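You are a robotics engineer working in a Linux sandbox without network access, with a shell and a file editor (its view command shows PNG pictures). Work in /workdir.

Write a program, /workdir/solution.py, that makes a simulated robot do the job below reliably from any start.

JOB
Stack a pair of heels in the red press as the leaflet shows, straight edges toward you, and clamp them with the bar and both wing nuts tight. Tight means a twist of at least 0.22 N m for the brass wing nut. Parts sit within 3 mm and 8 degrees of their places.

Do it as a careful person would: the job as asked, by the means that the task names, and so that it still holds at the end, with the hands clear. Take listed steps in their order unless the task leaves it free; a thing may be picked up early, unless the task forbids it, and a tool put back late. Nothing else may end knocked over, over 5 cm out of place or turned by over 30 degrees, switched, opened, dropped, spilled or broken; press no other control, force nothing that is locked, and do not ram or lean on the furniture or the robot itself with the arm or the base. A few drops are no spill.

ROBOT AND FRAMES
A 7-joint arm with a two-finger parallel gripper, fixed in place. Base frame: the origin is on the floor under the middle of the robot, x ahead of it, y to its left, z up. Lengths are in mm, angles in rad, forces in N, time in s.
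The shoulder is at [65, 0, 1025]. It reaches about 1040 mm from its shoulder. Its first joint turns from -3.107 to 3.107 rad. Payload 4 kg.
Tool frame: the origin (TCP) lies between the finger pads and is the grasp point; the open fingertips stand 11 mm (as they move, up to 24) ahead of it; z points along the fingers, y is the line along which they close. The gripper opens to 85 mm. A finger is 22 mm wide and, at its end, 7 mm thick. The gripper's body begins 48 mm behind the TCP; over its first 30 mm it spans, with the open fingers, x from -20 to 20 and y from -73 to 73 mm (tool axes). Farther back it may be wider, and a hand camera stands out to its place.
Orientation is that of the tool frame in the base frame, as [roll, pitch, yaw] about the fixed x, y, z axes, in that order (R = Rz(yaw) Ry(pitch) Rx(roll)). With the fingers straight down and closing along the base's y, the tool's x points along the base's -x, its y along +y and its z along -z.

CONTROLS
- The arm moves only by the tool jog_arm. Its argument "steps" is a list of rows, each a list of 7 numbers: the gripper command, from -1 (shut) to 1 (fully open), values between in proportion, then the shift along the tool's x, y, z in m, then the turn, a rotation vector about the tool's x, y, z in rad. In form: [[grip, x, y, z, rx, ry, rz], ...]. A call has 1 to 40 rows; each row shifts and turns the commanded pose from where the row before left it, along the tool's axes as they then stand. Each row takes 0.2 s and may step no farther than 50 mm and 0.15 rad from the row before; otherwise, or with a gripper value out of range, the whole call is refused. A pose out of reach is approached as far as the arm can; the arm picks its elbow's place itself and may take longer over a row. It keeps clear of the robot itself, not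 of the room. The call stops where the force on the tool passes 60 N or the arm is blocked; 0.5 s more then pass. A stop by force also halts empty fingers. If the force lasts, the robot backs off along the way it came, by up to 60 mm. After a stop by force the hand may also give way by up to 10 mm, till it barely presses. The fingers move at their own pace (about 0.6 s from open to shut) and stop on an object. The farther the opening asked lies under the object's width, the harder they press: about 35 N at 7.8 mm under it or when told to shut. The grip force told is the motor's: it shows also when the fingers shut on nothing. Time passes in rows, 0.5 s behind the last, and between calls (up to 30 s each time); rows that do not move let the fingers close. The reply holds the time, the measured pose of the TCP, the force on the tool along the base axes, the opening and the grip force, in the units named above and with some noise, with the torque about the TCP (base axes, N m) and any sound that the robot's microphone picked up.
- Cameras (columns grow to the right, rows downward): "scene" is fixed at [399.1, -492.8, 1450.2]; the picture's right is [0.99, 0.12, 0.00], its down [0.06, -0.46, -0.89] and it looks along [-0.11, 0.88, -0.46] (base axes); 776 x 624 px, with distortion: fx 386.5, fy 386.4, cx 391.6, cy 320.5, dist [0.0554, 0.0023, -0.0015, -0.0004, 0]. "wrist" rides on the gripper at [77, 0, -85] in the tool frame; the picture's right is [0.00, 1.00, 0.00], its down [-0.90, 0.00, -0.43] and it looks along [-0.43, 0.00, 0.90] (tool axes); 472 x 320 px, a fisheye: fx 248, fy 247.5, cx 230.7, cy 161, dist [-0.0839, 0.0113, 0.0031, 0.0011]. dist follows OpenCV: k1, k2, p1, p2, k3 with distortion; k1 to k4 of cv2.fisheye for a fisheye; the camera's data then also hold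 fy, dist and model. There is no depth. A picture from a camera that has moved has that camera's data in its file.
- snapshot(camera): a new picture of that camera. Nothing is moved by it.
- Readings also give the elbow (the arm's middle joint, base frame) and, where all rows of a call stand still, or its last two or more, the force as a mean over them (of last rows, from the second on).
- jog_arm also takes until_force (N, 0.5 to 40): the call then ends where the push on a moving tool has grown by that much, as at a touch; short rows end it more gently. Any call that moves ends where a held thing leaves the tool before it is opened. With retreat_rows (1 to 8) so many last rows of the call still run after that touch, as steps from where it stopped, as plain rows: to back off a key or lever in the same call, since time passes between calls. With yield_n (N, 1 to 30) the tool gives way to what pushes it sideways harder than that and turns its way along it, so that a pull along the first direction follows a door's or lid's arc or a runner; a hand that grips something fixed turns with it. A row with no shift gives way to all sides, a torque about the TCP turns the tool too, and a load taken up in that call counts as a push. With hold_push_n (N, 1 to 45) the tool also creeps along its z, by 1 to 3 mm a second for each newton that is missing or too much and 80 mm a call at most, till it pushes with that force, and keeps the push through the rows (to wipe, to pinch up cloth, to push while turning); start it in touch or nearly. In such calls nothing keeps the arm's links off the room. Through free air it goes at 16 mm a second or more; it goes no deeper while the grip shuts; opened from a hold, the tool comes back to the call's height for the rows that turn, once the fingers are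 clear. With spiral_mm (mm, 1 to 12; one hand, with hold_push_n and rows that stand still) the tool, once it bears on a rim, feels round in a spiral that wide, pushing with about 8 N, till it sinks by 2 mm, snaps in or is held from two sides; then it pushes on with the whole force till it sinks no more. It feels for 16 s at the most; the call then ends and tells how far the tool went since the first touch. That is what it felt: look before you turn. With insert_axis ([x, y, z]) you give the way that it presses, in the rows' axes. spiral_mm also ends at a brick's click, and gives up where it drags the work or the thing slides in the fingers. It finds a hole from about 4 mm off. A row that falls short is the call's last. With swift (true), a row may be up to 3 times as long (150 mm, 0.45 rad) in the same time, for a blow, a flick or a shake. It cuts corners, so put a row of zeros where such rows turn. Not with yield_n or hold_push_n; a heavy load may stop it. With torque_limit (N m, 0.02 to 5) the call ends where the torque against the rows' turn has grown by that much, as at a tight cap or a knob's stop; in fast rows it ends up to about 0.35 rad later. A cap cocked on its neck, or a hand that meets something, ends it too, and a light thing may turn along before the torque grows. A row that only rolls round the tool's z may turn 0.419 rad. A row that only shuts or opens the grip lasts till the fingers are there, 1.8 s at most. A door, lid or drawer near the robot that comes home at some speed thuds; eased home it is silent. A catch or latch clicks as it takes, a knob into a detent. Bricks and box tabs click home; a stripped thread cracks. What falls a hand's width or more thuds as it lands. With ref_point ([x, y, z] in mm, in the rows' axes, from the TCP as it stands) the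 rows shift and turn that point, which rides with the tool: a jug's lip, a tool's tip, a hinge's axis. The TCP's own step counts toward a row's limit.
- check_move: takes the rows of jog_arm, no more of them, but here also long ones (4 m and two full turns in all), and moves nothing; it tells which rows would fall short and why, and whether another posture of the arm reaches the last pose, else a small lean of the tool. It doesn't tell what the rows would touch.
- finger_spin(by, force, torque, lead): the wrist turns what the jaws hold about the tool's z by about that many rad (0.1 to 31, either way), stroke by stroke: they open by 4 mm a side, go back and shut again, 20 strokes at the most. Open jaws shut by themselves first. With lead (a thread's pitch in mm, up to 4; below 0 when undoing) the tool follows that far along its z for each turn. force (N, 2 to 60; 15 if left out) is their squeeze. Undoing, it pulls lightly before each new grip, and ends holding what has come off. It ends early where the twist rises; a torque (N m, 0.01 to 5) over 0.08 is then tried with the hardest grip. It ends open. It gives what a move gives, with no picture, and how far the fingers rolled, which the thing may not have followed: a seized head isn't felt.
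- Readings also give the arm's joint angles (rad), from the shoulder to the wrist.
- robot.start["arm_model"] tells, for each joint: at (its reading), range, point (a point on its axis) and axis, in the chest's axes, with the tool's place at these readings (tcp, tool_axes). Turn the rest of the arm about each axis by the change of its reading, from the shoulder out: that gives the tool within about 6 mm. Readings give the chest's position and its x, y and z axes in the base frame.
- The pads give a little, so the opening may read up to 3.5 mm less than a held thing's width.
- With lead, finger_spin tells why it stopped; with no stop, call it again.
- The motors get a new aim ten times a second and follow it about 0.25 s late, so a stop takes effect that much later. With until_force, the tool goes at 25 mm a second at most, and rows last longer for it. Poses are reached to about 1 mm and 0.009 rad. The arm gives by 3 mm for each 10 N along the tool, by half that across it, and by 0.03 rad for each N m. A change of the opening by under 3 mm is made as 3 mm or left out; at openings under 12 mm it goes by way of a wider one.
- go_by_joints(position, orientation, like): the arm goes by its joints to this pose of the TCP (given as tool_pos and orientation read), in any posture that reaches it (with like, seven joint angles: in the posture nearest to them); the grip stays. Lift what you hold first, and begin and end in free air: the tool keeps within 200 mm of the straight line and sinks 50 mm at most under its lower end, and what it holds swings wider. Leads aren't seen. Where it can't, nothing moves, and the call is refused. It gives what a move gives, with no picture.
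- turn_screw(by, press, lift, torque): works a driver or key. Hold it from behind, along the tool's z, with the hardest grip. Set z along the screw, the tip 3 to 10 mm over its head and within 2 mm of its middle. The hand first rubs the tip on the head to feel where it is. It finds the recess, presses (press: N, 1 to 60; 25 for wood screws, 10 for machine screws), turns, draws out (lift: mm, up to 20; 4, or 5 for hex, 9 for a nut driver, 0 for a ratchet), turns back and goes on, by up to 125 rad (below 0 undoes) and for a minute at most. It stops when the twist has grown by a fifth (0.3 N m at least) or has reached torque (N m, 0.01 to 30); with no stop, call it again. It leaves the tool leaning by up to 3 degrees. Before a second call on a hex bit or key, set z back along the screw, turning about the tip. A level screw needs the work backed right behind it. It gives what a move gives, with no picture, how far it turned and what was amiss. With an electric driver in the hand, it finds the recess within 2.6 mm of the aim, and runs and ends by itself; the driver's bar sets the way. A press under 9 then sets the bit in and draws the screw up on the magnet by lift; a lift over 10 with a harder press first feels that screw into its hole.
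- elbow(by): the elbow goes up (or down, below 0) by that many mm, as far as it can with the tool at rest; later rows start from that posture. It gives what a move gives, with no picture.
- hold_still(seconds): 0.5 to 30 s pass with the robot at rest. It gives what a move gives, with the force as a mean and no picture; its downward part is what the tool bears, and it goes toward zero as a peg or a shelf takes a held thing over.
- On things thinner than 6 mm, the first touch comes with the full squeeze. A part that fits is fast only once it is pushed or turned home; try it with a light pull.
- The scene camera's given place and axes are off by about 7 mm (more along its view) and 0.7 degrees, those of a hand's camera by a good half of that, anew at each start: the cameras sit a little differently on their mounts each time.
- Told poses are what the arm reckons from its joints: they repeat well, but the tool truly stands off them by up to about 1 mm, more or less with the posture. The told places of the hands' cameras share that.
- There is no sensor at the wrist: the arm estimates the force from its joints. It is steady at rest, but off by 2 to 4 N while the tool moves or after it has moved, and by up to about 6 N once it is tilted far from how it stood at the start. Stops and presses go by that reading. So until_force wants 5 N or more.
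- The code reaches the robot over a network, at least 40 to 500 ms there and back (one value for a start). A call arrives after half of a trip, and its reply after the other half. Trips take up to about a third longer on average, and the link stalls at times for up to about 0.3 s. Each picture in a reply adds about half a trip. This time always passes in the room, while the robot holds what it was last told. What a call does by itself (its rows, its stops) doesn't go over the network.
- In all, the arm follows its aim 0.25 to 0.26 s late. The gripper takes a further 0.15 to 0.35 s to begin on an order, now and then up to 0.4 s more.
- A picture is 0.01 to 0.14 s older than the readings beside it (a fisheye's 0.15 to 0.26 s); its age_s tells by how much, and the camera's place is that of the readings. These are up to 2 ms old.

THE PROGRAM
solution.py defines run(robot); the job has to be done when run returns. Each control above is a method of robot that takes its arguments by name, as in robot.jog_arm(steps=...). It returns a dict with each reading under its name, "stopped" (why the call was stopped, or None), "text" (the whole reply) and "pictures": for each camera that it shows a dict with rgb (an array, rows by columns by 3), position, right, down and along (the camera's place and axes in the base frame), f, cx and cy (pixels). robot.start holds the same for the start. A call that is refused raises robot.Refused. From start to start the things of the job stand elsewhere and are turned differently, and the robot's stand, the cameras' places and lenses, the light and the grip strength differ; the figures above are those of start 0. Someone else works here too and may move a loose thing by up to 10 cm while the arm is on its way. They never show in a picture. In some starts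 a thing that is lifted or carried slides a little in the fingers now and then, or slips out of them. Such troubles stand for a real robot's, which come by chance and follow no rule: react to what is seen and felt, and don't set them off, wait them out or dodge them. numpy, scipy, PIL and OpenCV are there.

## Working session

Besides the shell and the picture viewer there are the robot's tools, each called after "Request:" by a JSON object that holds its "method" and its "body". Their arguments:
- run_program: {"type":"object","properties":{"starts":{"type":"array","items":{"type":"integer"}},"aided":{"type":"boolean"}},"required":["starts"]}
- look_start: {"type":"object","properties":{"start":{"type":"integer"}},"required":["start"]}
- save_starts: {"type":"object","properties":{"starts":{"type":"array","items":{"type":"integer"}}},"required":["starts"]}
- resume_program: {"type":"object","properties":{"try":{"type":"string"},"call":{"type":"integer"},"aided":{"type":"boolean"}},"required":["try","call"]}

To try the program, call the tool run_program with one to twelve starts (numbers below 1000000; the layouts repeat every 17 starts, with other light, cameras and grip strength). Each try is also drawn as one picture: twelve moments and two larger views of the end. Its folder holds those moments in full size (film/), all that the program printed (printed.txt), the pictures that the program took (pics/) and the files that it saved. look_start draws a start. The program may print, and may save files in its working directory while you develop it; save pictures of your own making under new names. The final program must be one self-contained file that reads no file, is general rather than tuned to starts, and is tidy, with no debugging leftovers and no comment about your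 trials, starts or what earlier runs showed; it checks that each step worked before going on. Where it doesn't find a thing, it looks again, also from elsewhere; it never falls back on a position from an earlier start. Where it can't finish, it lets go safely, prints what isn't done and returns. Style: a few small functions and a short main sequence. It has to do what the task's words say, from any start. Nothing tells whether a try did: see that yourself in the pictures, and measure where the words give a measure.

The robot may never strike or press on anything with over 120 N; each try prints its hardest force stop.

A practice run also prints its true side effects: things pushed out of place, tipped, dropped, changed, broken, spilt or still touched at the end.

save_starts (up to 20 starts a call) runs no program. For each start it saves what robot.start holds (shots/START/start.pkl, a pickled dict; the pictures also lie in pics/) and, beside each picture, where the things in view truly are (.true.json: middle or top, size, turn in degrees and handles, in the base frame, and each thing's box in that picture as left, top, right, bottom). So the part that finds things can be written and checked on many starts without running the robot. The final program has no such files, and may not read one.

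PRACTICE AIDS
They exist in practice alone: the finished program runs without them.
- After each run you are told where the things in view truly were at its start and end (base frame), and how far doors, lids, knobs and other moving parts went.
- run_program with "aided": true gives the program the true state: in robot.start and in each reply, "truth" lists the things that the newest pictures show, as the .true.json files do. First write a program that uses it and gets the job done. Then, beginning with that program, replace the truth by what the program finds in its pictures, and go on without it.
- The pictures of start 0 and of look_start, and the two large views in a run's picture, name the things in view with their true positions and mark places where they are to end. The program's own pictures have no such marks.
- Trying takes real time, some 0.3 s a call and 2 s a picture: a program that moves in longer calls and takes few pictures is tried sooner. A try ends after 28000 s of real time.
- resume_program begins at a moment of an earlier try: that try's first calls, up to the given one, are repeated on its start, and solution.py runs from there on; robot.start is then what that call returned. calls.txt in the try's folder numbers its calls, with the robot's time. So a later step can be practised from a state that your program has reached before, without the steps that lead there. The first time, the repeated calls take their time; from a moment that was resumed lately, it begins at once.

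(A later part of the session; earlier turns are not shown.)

View /tmp/m0.png

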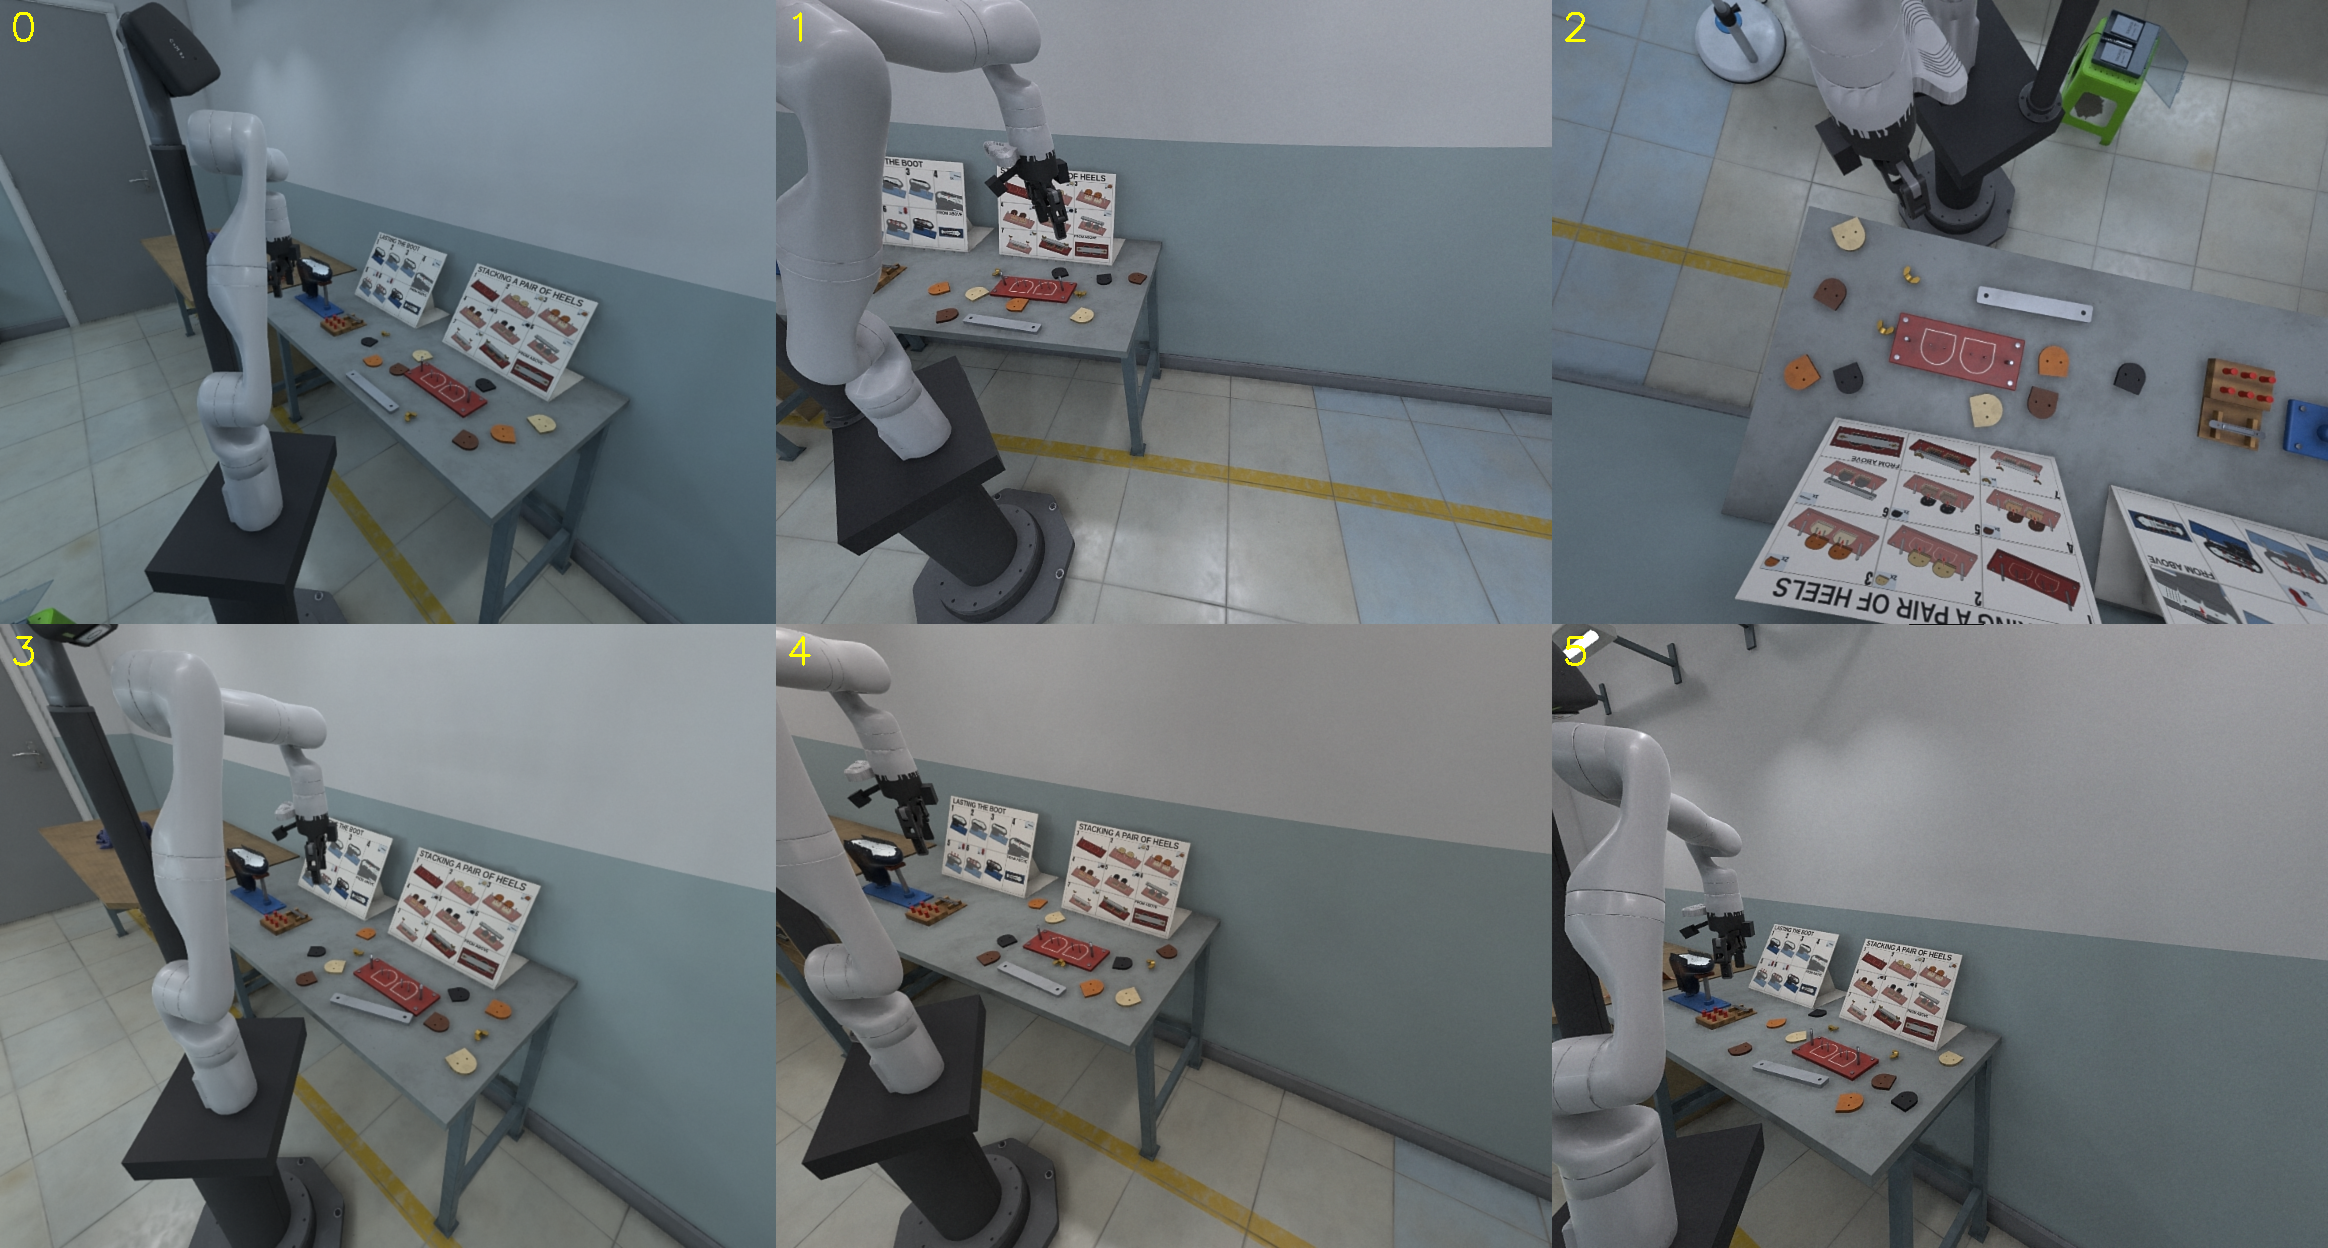

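View /tmp/m2.png

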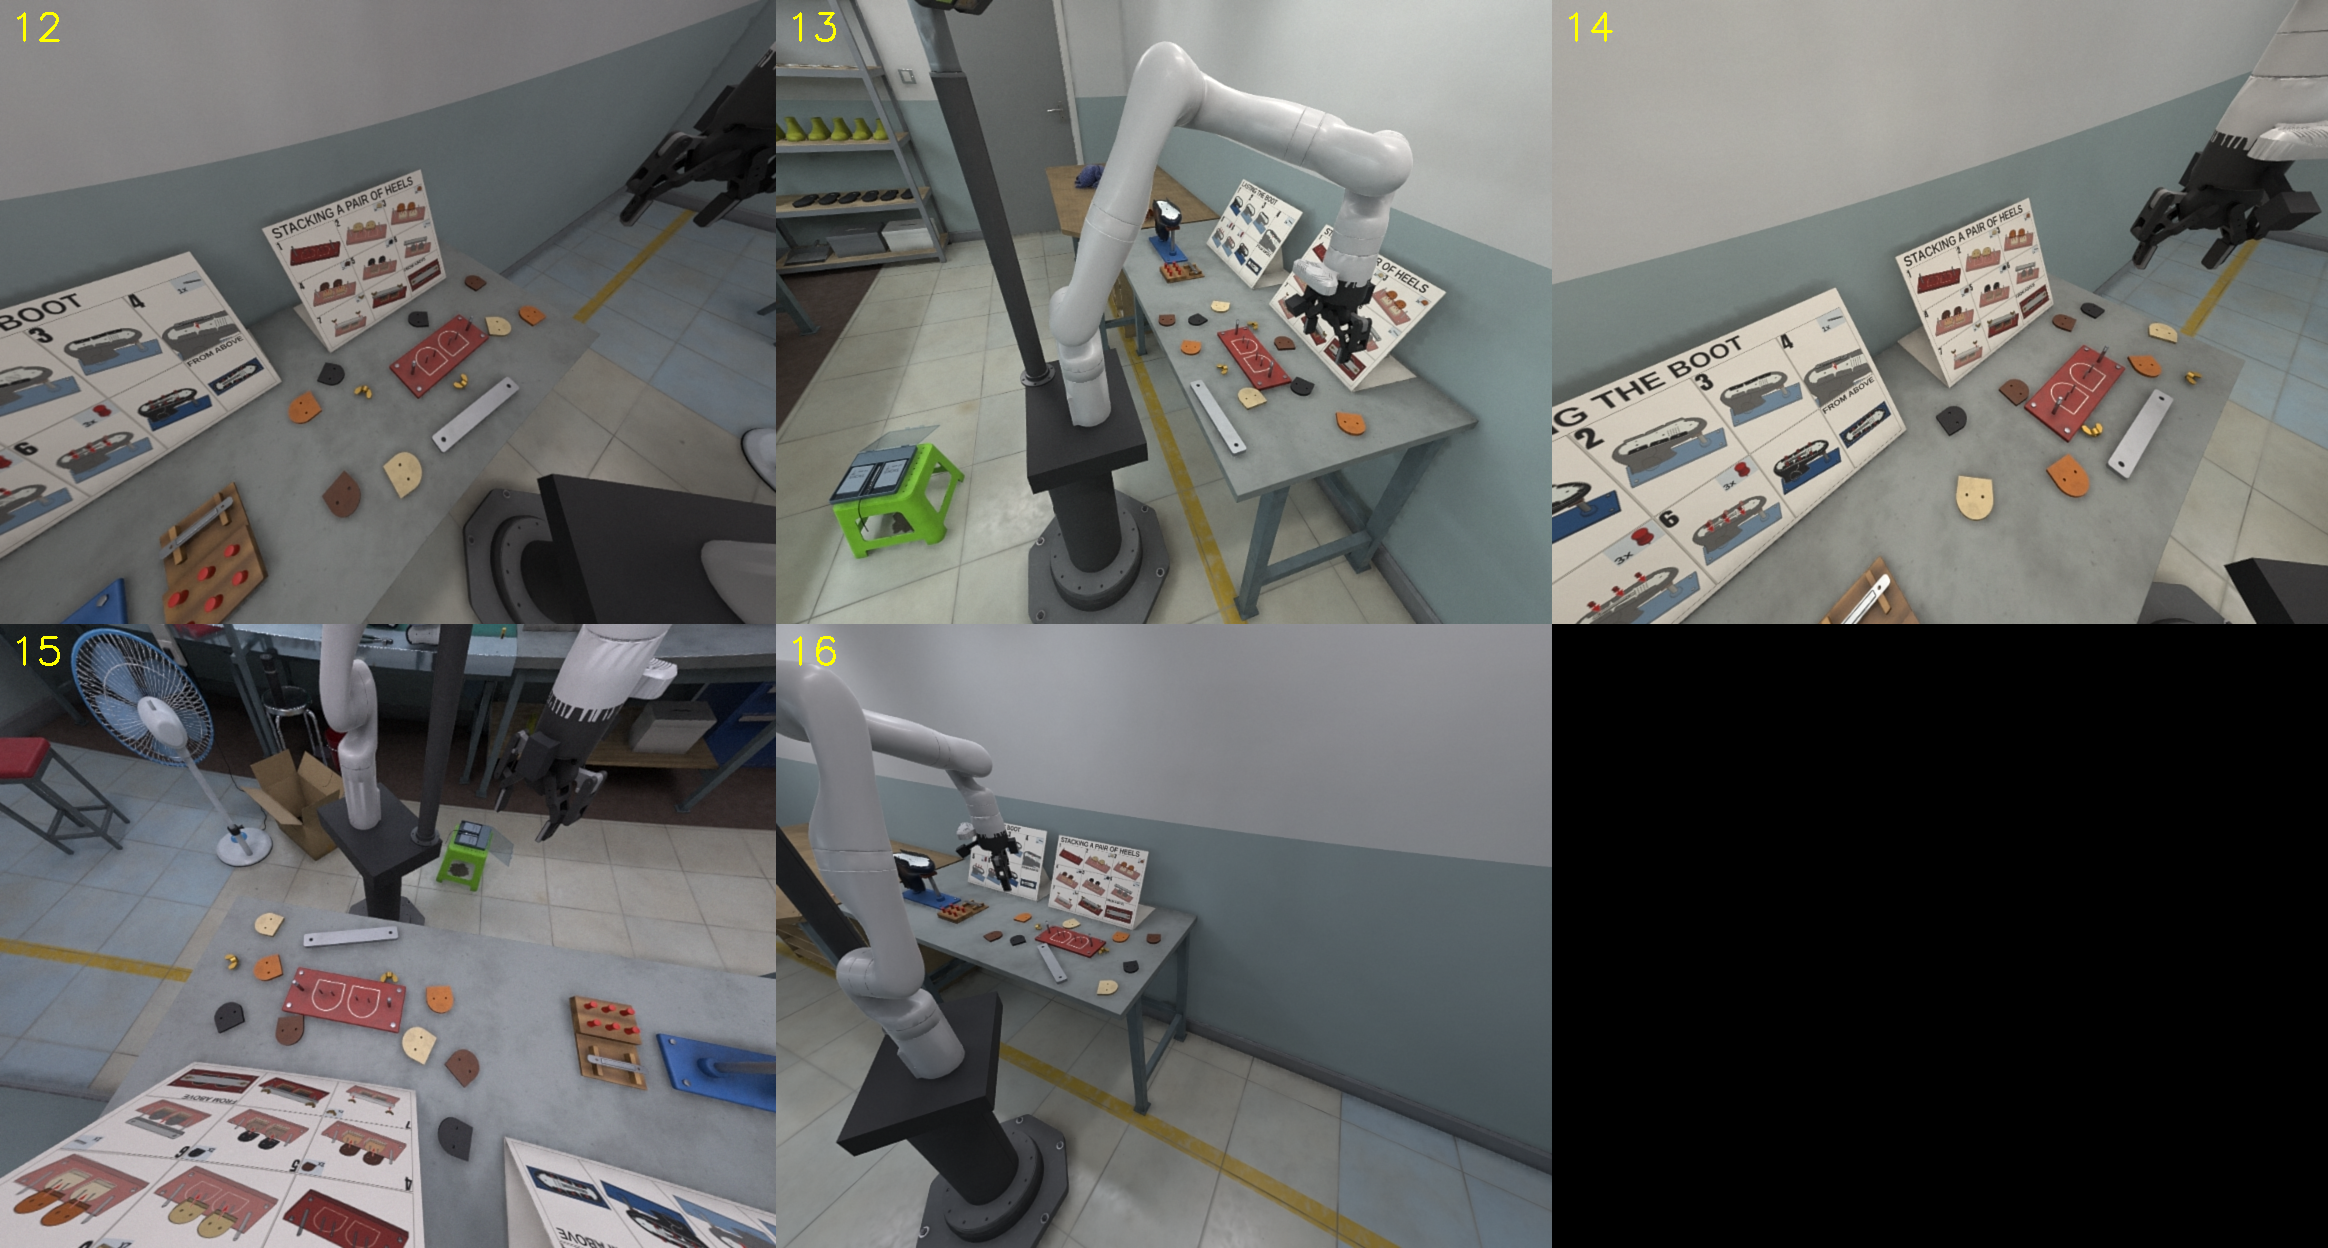

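View /tmp/w.png

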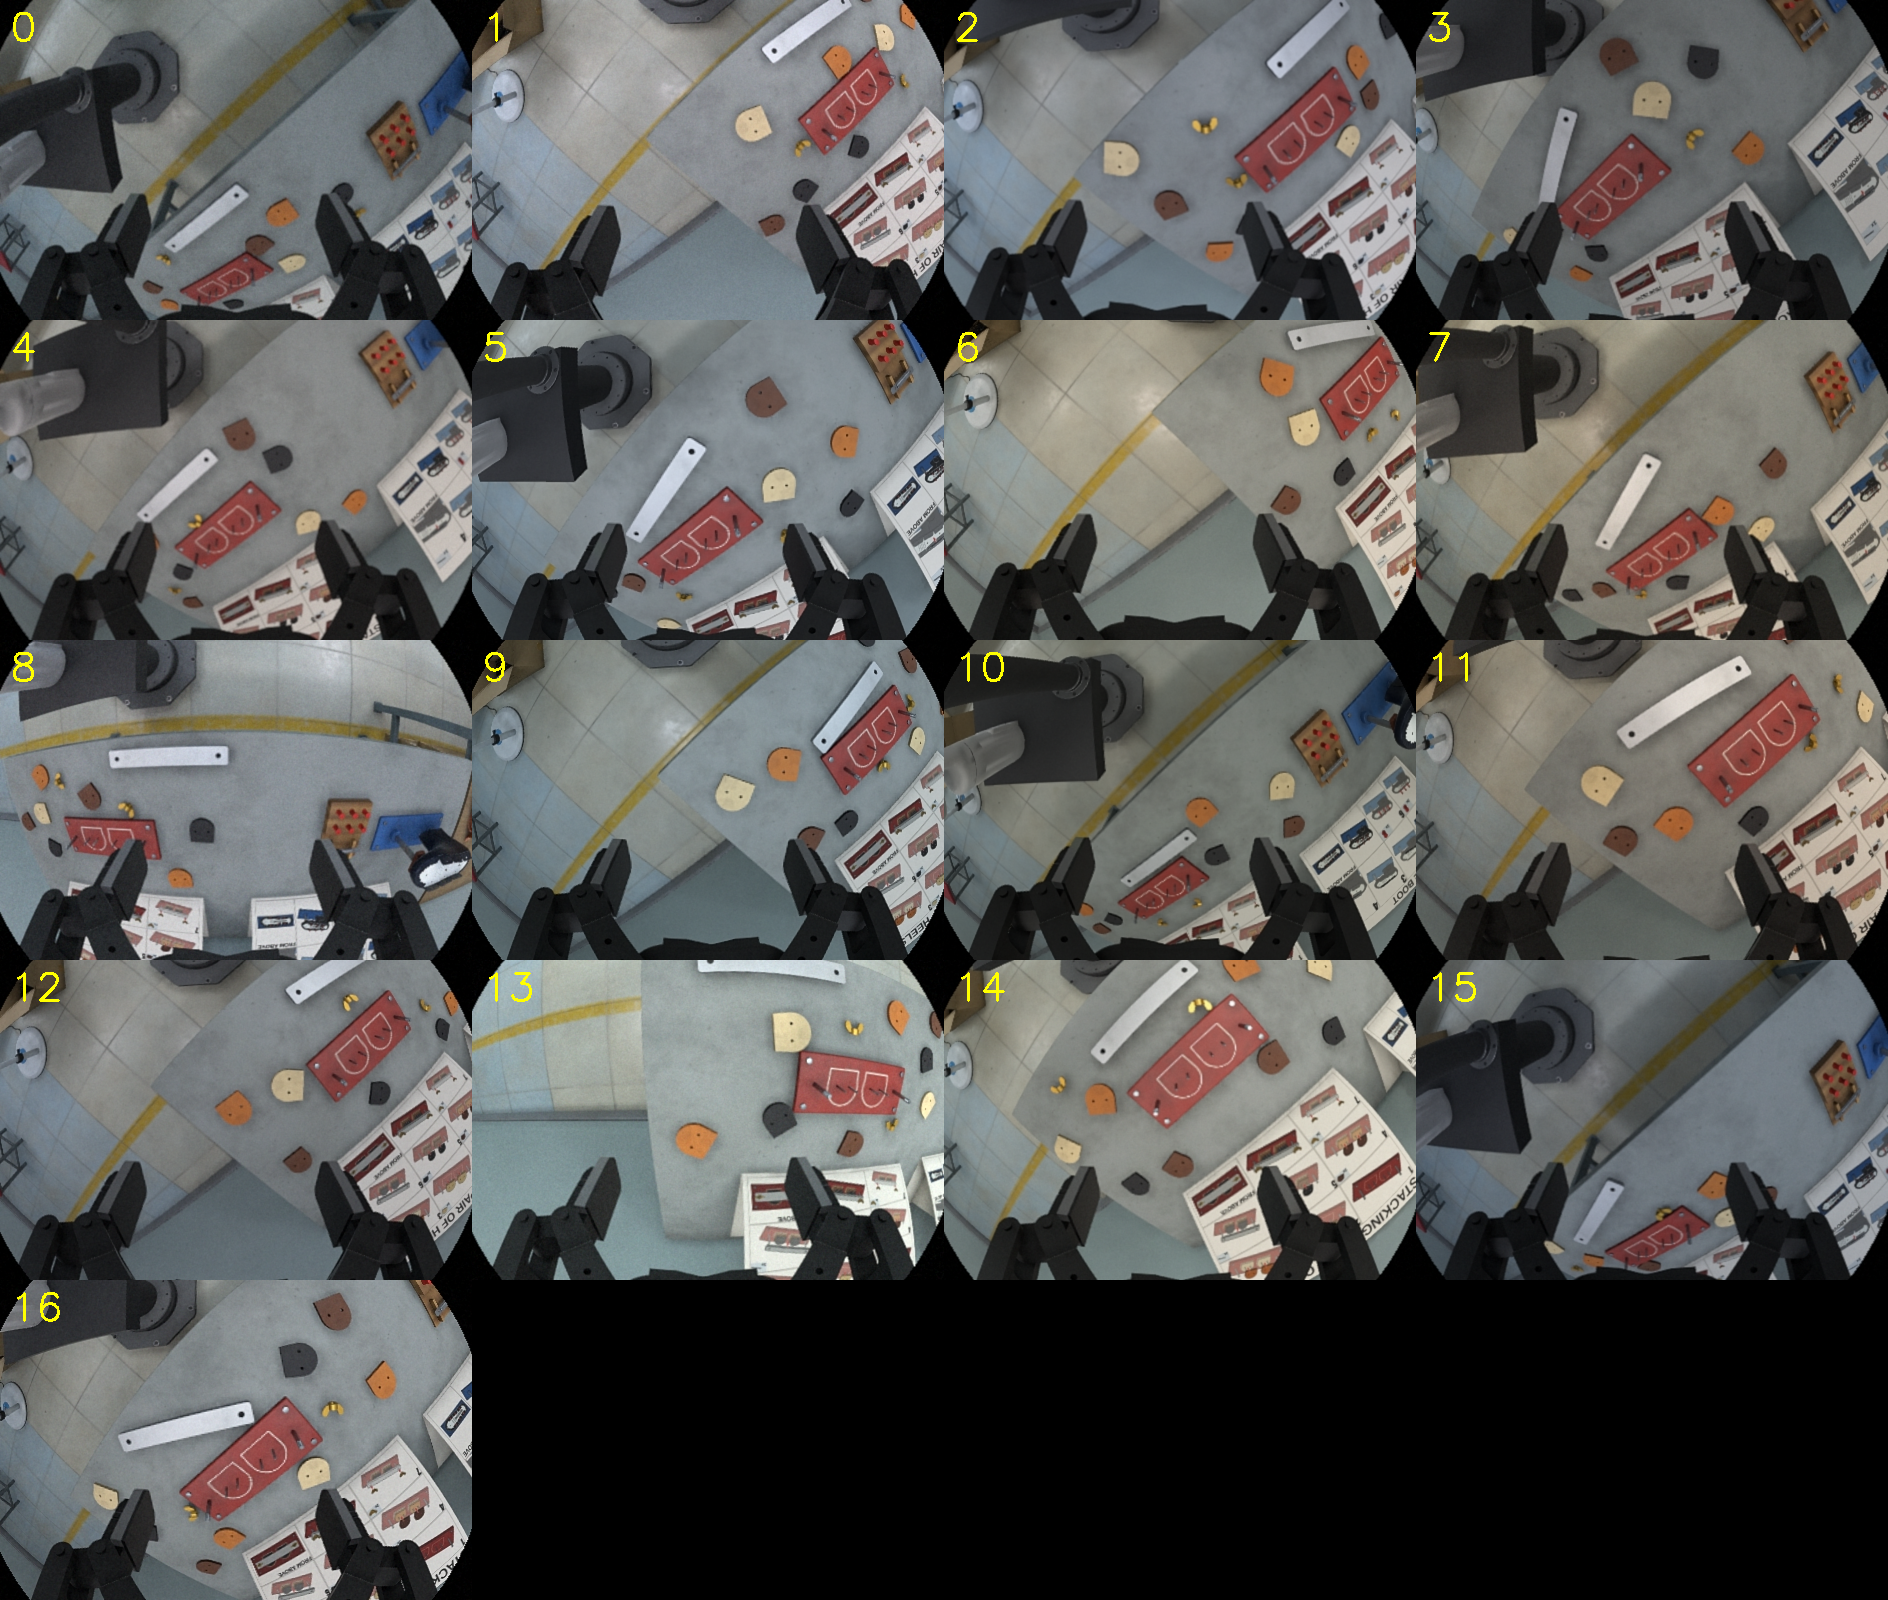

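```bash
mkdir -p /workdir/dev; cd /workdir; cat > dev/base.py <<'E'
import numpy as np, cv2, pickle, time
from scipy.spatial.transform import Rotation as Rot

def rotm(o): return Rot.from_euler('xyz', o).as_matrix()
def down(yaw, tilt=0.0):
    """tool pointing down; camera side (tool x) toward -yaw direction; tilt>0 leans the fingers toward +yaw direction"""
    return Rot.from_euler('z', yaw).as_matrix() @ Rot.from_euler('y', -tilt).as_matrix() @ np.diag([-1., 1, -1])

class Arm:
    def __init__(s, robot):
        s.r = robot; s.last = robot.start; s.grip = 1.0; s.log=[]
    @property
    def p(s): return np.array(s.last['tool_pos'], float)
    @property
    def R(s): return rotm(s.last['orientation'])
    def rows(s, p, R, step=45., turn=0.14, p0=None, R0=None):
        p0 = s.p if p0 is None else p0; R0 = s.R if R0 is None else R0
        rv = Rot.from_matrix(R0.T @ R).as_rotvec()
        n = max(1, int(np.ceil(max(np.linalg.norm(p - p0) / step, np.linalg.norm(rv) / turn))))
        out = []
        for i in range(n):
            Ri = R0 @ Rot.from_rotvec(rv * i / n).as_matrix()
            out.append([s.grip, *(Ri.T @ (p - p0) / n / 1000), *(rv / n)])
        return out
    def jog(s, rows, **k):
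        rows=[[float(v) for v in r] for r in rows]
        for i in range(0, len(rows), 40):
            s.last = s.r.jog_arm(steps=rows[i:i + 40], **k)
            if s.last['stopped']: print('stopped:', s.last['stopped']); break
        return s.last
    def move(s, p, R=None, step=45., **k):
        R = s.R if R is None else R
        p=np.array(p,float)
        s.jog(s.rows(p, R, step), **k)
        print('move', np.round(p,1), 'err', np.round(s.p-p,1), np.round(Rot.from_matrix(s.R@R.T).as_rotvec(),4), 't', s.last['t'], list(s.last.get('pictures',{})))
        return s.last
    def snap(s, name, cam='wrist'):
        r = s.r.snapshot(camera=cam)
        d = dict(r['pictures'][cam]); d['tool_pos']=s.p; d['R']=s.R; d['gap']=s.last['finger_gap']; d['truth']=r.get('truth')
        pickle.dump(d, open(name + '.pkl', 'wb'))
        return d
E
cat > dev/e1.py <<'E'

def run(robot):
    a = Arm(robot)
    print(robot.start.keys())
    yaw = np.radians(45)
    f = np.array([np.cos(yaw), np.sin(yaw), 0]); l = np.array([-f[1], f[0], 0]); Z=np.array([0,0,1.])
    L = np.array([639, 565, 873.])
    R = down(yaw, np.radians(25))
    # camera frame: look at the leaflet
    def cam_at(c, R): return c - R @ np.array([77, 0, -85.])
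    n = -f*np.sin(np.radians(55)) + Z*np.cos(np.radians(55))
    up = f*np.cos(np.radians(55)) + Z*np.sin(np.radians(55))
    r=a.move(cam_at(L + n*330, R), R); print(r['text']); print(r.keys())
    r=robot.snapshot(camera='wrist'); print(r.keys(), r['text'])
    a.snap('leaf0')
    i=0
    for u in (70,-10,-85):
        for s in (100,0,-100):
            i+=1
            a.move(cam_at(L + n*200+up*(u+35)+l*s, R), R)
            a.snap(f'leaf{i}')
    R=down(yaw)
    a.move([440,360,950],R)
    a.snap('press0')
    a.move([440,360,850],R)
    a.snap('press1')
    a.move([335,370,800],R)
    a.snap('nut0')
    a.move([335,370,770],R)
    a.snap('nut1')
    a.move([335,370,850],R)
    a.snap('sc','scene')
E
cat dev/base.py dev/e1.py > solution.py
```

```text
(no output)
```

Request:
{"method": "run_program", "body": {"starts": [14], "aided": true}}

```text
start 14: the program ran to its end; ended at 33 s after 31 calls; force stops 0; side effects: none; picture: runs/003_start14/film.png
truly, at the start (base frame, mm): cream heel lift middle [212.0, 603.0, 744.0], turned 86.0 degrees; cream heel lift middle [613.0, 102.0, 744.0], turned -116.0 degrees; orange heel lift middle [498.0, 195.0, 744.0], turned 94.0 degrees; orange heel lift middle [250.0, 437.0, 744.0], turned 121.0 degrees; brown heel lift middle [421.0, 502.0, 744.0], turned -140.0 degrees; brown heel lift middle [644.0, 341.0, 744.0], turned -31.0 degrees; black top piece middle [697.0, 250.0, 744.0], turned -49.0 degrees; black top piece middle [351.0, 638.0, 744.0], turned -143.0 degrees; press bar middle [341.0, 278.0, 746.0], turned -45.0 degrees; brass wing nut middle [335.0, 370.0, 748.0], turned 101.0 degrees; brass wing nut middle [469.0, 115.0, 748.0], turned -51.0 degrees; heel leaflet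 middle [639.0, 565.0, 873.0], turned -45.0 degrees
truly, at the end (base frame, mm): cream heel lift middle [212.0, 603.0, 744.0], turned 86.0 degrees; cream heel lift middle [613.0, 102.0, 744.0], turned -116.0 degrees; orange heel lift middle [498.0, 195.0, 744.0], turned 94.0 degrees; orange heel lift middle [250.0, 437.0, 744.0], turned 121.0 degrees; brown heel lift middle [421.0, 502.0, 744.0], turned -140.0 degrees; brown heel lift middle [644.0, 341.0, 744.0], turned -31.0 degrees; black top piece middle [697.0, 250.0, 744.0], turned -49.0 degrees; black top piece middle [351.0, 638.0, 744.0], turned -143.0 degrees; press bar middle [341.0, 278.0, 746.0], turned -45.0 degrees; brass wing nut middle [335.0, 370.0, 748.0], turned 101.0 degrees; brass wing nut middle [469.0, 115.0, 748.0], turned -51.0 degrees; heel leaflet middle [639.0, 565.0, 873.0], turned -45.0 degrees; red lasting pin middle [56.0, 690.0, 764.0], turned -45.0 degrees
dict_keys(['stopped', 'text', 't', 'tool_pos', 'orientation', 'wrist_force', 'torque', 'finger_gap', 'finger_force', 'joint angles', 'elbow', 'chest position', 'chest axes', 'truth', 'pictures', 'arm_model'])
move [ 522.6  448.6 1017.8] err [ 0.1 -0.   0.3] [0.0007 0.004  0.0017] t 2.0 []
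t: 2.0
tool_pos: [522.7, 448.6, 1018.1]
orientation: [3.138, 0.434, -2.356]
wrist_force: [-1.5, -1.1, -1.8]
torque: [0.07, -0.32, -0.02]
finger_gap: 85.3
finger_force: 0.2
joint angles: [0.616, 0.546, -0.246, 1.323, 0.171, 0.855, 3.044]
elbow: [239.9, 121.2, 1385.1]
joints allow a turn about the tool's z of: [6.283, -0.524]
chest position: [0.0, -0.1, 1024.8]
chest axes: [[1.0, 0.0, 0.0], [0.0, 1.0, 0.0], [0.0, 0.0, 1.0]]
dict_keys(['stopped', 'text', 't', 'tool_pos', 'orientation', 'wrist_force', 'torque', 'finger_gap', 'finger_force', 'joint angles', 'elbow', "joints allow a turn about the tool's z of", 'chest position', 'chest axes', 'truth', 'pictures'])
dict_keys(['stopped', 'text', 'taken', 'truth', 'pictures']) taken
move [ 569.8  637.2 1029.2] err [-2.3 -5.8 -1. ] [ 0.0051 -0.0043  0.0004] t 4.7 []
move [ 640.5  566.5 1029.2] err [-17.5  15.5   0.3] [ 0.005  -0.003  -0.0181] t 10.8 []
move [ 711.2  495.8 1029.2] err [-59.6  56.7  -1.4] [ 0.013  -0.0022 -0.0171] t 13.8 []
move [537.3 604.8 963.7] err [ 0.7 -1.5 -0.7] [-0.0038 -0.0033 -0.0062] t 15.5 []
move [608.  534.  963.7] err [0.5 0.5 0.1] [0.0021 0.0025 0.0087] t 17.3 []
move [678.8 463.3 963.7] err [-1.   1.1  0.4] [0.0021 0.0025 0.0037] t 18.7 []
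move [506.9 574.3 902.3] err [ 0.4  0.3 -0.4] [ 0.0003 -0.0049 -0.0053] t 21.4 []
move [577.6 503.6 902.3] err [-0.  -0.1  0.8] [ 0.0001  0.002  -0.0011] t 22.8 []
move [648.3 432.9 902.3] err [ 0.6 -0.2 -0.3] [-0.0013  0.0034 -0.0011] t 24.1 []
move [440. 360. 950.] err [ 0.3 -0.4 -1.4] [-0.004  -0.0011 -0.0018] t 26.9 []
move [440. 360. 850.] err [ 0.5  0.9 -0.1] [ 0.001  -0.0018  0.0072] t 28.3 []
move [335. 370. 800.] err [-1.   0.3  0.2] [ 0.001  -0.0032 -0.0038] t 29.8 []
move [335. 370. 770.] err [ 0.5  0.  -0.2] [ 0.0004  0.0018 -0.0038] t 30.9 []
move [335. 370. 850.] err [-0.3 -0.5  0.8] [ 0.0025 -0.0003  0.0072] t 32.3 []
```

```bash
cd /workdir/runs/003_start14; ls . pics film; cat calls.txt | head -20; cat > /workdir/dev/vis.py <<'E'
import numpy as np, cv2, pickle
def load(p): return pickle.load(open(p,'rb'))
def project(c, P):
    P=np.asarray(P,float); d=P-c['position']
    x=d@c['right']; y=d@c['down']; z=d@c['along']
    k=c['dist']
    if c['model']=='fisheye':
        r=np.hypot(x,y)+1e-9; th=np.arctan2(r,z); t2=th*th
        s=th*(1+t2*(k[0]+t2*(k[1]+t2*(k[2]+t2*k[3]))))/r
        return np.stack([c['f']*x*s+c['cx'], c['fy']*y*s+c['cy']],-1)
    x=x/z;y=y/z;r2=x*x+y*y; g=1+r2*(k[0]+r2*(k[1]+r2*k[4]))
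    xd=x*g+2*k[2]*x*y+k[3]*(r2+2*x*x); yd=y*g+k[2]*(r2+2*y*y)+2*k[3]*x*y
    return np.stack([c['f']*xd+c['cx'], c['fy']*yd+c['cy']],-1)
def plane(c, o, ex, ey, w, h, res):
    u,v=np.meshgrid((np.arange(int(w/res))+.5)*res-w/2,(np.arange(int(h/res))+.5)*res-h/2)
    P=np.asarray(o,float)+u[...,None]*np.asarray(ex)+v[...,None]*np.asarray(ey)
    m=project(c,P).astype(np.float32)
    return cv2.remap(c['rgb'],m[...,0],m[...,1],cv2.INTER_CUBIC)
def save(p,im,s=1):
    if s!=1: im=cv2.resize(im,None,fx=s,fy=s,interpolation=cv2.INTER_CUBIC)
    cv2.imwrite(p,im[:,:,::-1] if im.ndim==3 else im)
def grid(ims,n):
    h=max(i.shape[0] for i in ims); w=max(i.shape[1] for i in ims)
    ims=[np.pad(i,((0,h-i.shape[0]),(0,w-i.shape[1]),(0,0))) for i in ims]
    ims+= [ims[0]*0]*((-len(ims))%n)
    return np.vstack([np.hstack(ims[i:i+n]) for i in range(0,len(ims),n)])
E
cd /workdir/dev; python3 -c "
from vis import *
D='../runs/003_start14/'
ims=[load(D+f'leaf{i}.pkl')['rgb'][::-1,::-1] for i in range(1,10)]
save('/tmp/a.png',grid(ims,3),1.4)
ims=[load(D+f'{i}.pkl')['rgb'] for i in ['press0','press1','nut0','nut1']]
save('/tmp/b.png',grid(ims,2),2)
"
```

```text
.:
calls.txt
film
film.png
leaf0.pkl
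leaf1.pkl
leaf2.pkl
leaf3.pkl
leaf4.pkl
leaf5.pkl
leaf6.pkl
leaf7.pkl
leaf8.pkl
leaf9.pkl
nut0.pkl
nut1.pkl
pics
press0.pkl
press1.pkl
printed.txt
sc.pkl
solution.py

film:
00_0s.png
01_11s.png
02_11s.png
03_17s.png
04_17s.png
05_23s.png
06_23s.png
07_28s.png
08_28s.png
09_32s.png
10_32s.png
11_33s.png

pics:
000_scene.json
000_scene.png
000_wrist.json
000_wrist.png
002_wrist.json
002_wrist.png
003_wrist.json
003_wrist.png
005_wrist.json
005_wrist.png
008_wrist.json
008_wrist.png
010_wrist.json
010_wrist.png
012_wrist.json
012_wrist.png
015_wrist.json
015_wrist.png
017_wrist.json
017_wrist.png
019_wrist.json
019_wrist.png
022_wrist.json
022_wrist.png
024_wrist.json
024_wrist.png
026_wrist.json
026_wrist.png
029_wrist.json
029_wrist.png
031_wrist.json
031_wrist.png
033_wrist.json
033_wrist.png
035_scene.json
035_scene.png
1 2.0 s jog_arm
2 2.1 s snapshot
3 2.3 s snapshot
4 4.7 s jog_arm
5 4.8 s snapshot
6 10.8 s jog_arm
7 10.9 s snapshot
8 13.8 s jog_arm
9 13.9 s snapshot
10 15.5 s jog_arm
11 15.7 s snapshot
12 17.3 s jog_arm
13 17.4 s snapshot
14 18.7 s jog_arm
15 18.8 s snapshot
16 21.4 s jog_arm
17 21.5 s snapshot
18 22.8 s jog_arm
19 22.9 s snapshot
20 24.1 s jog_arm
```

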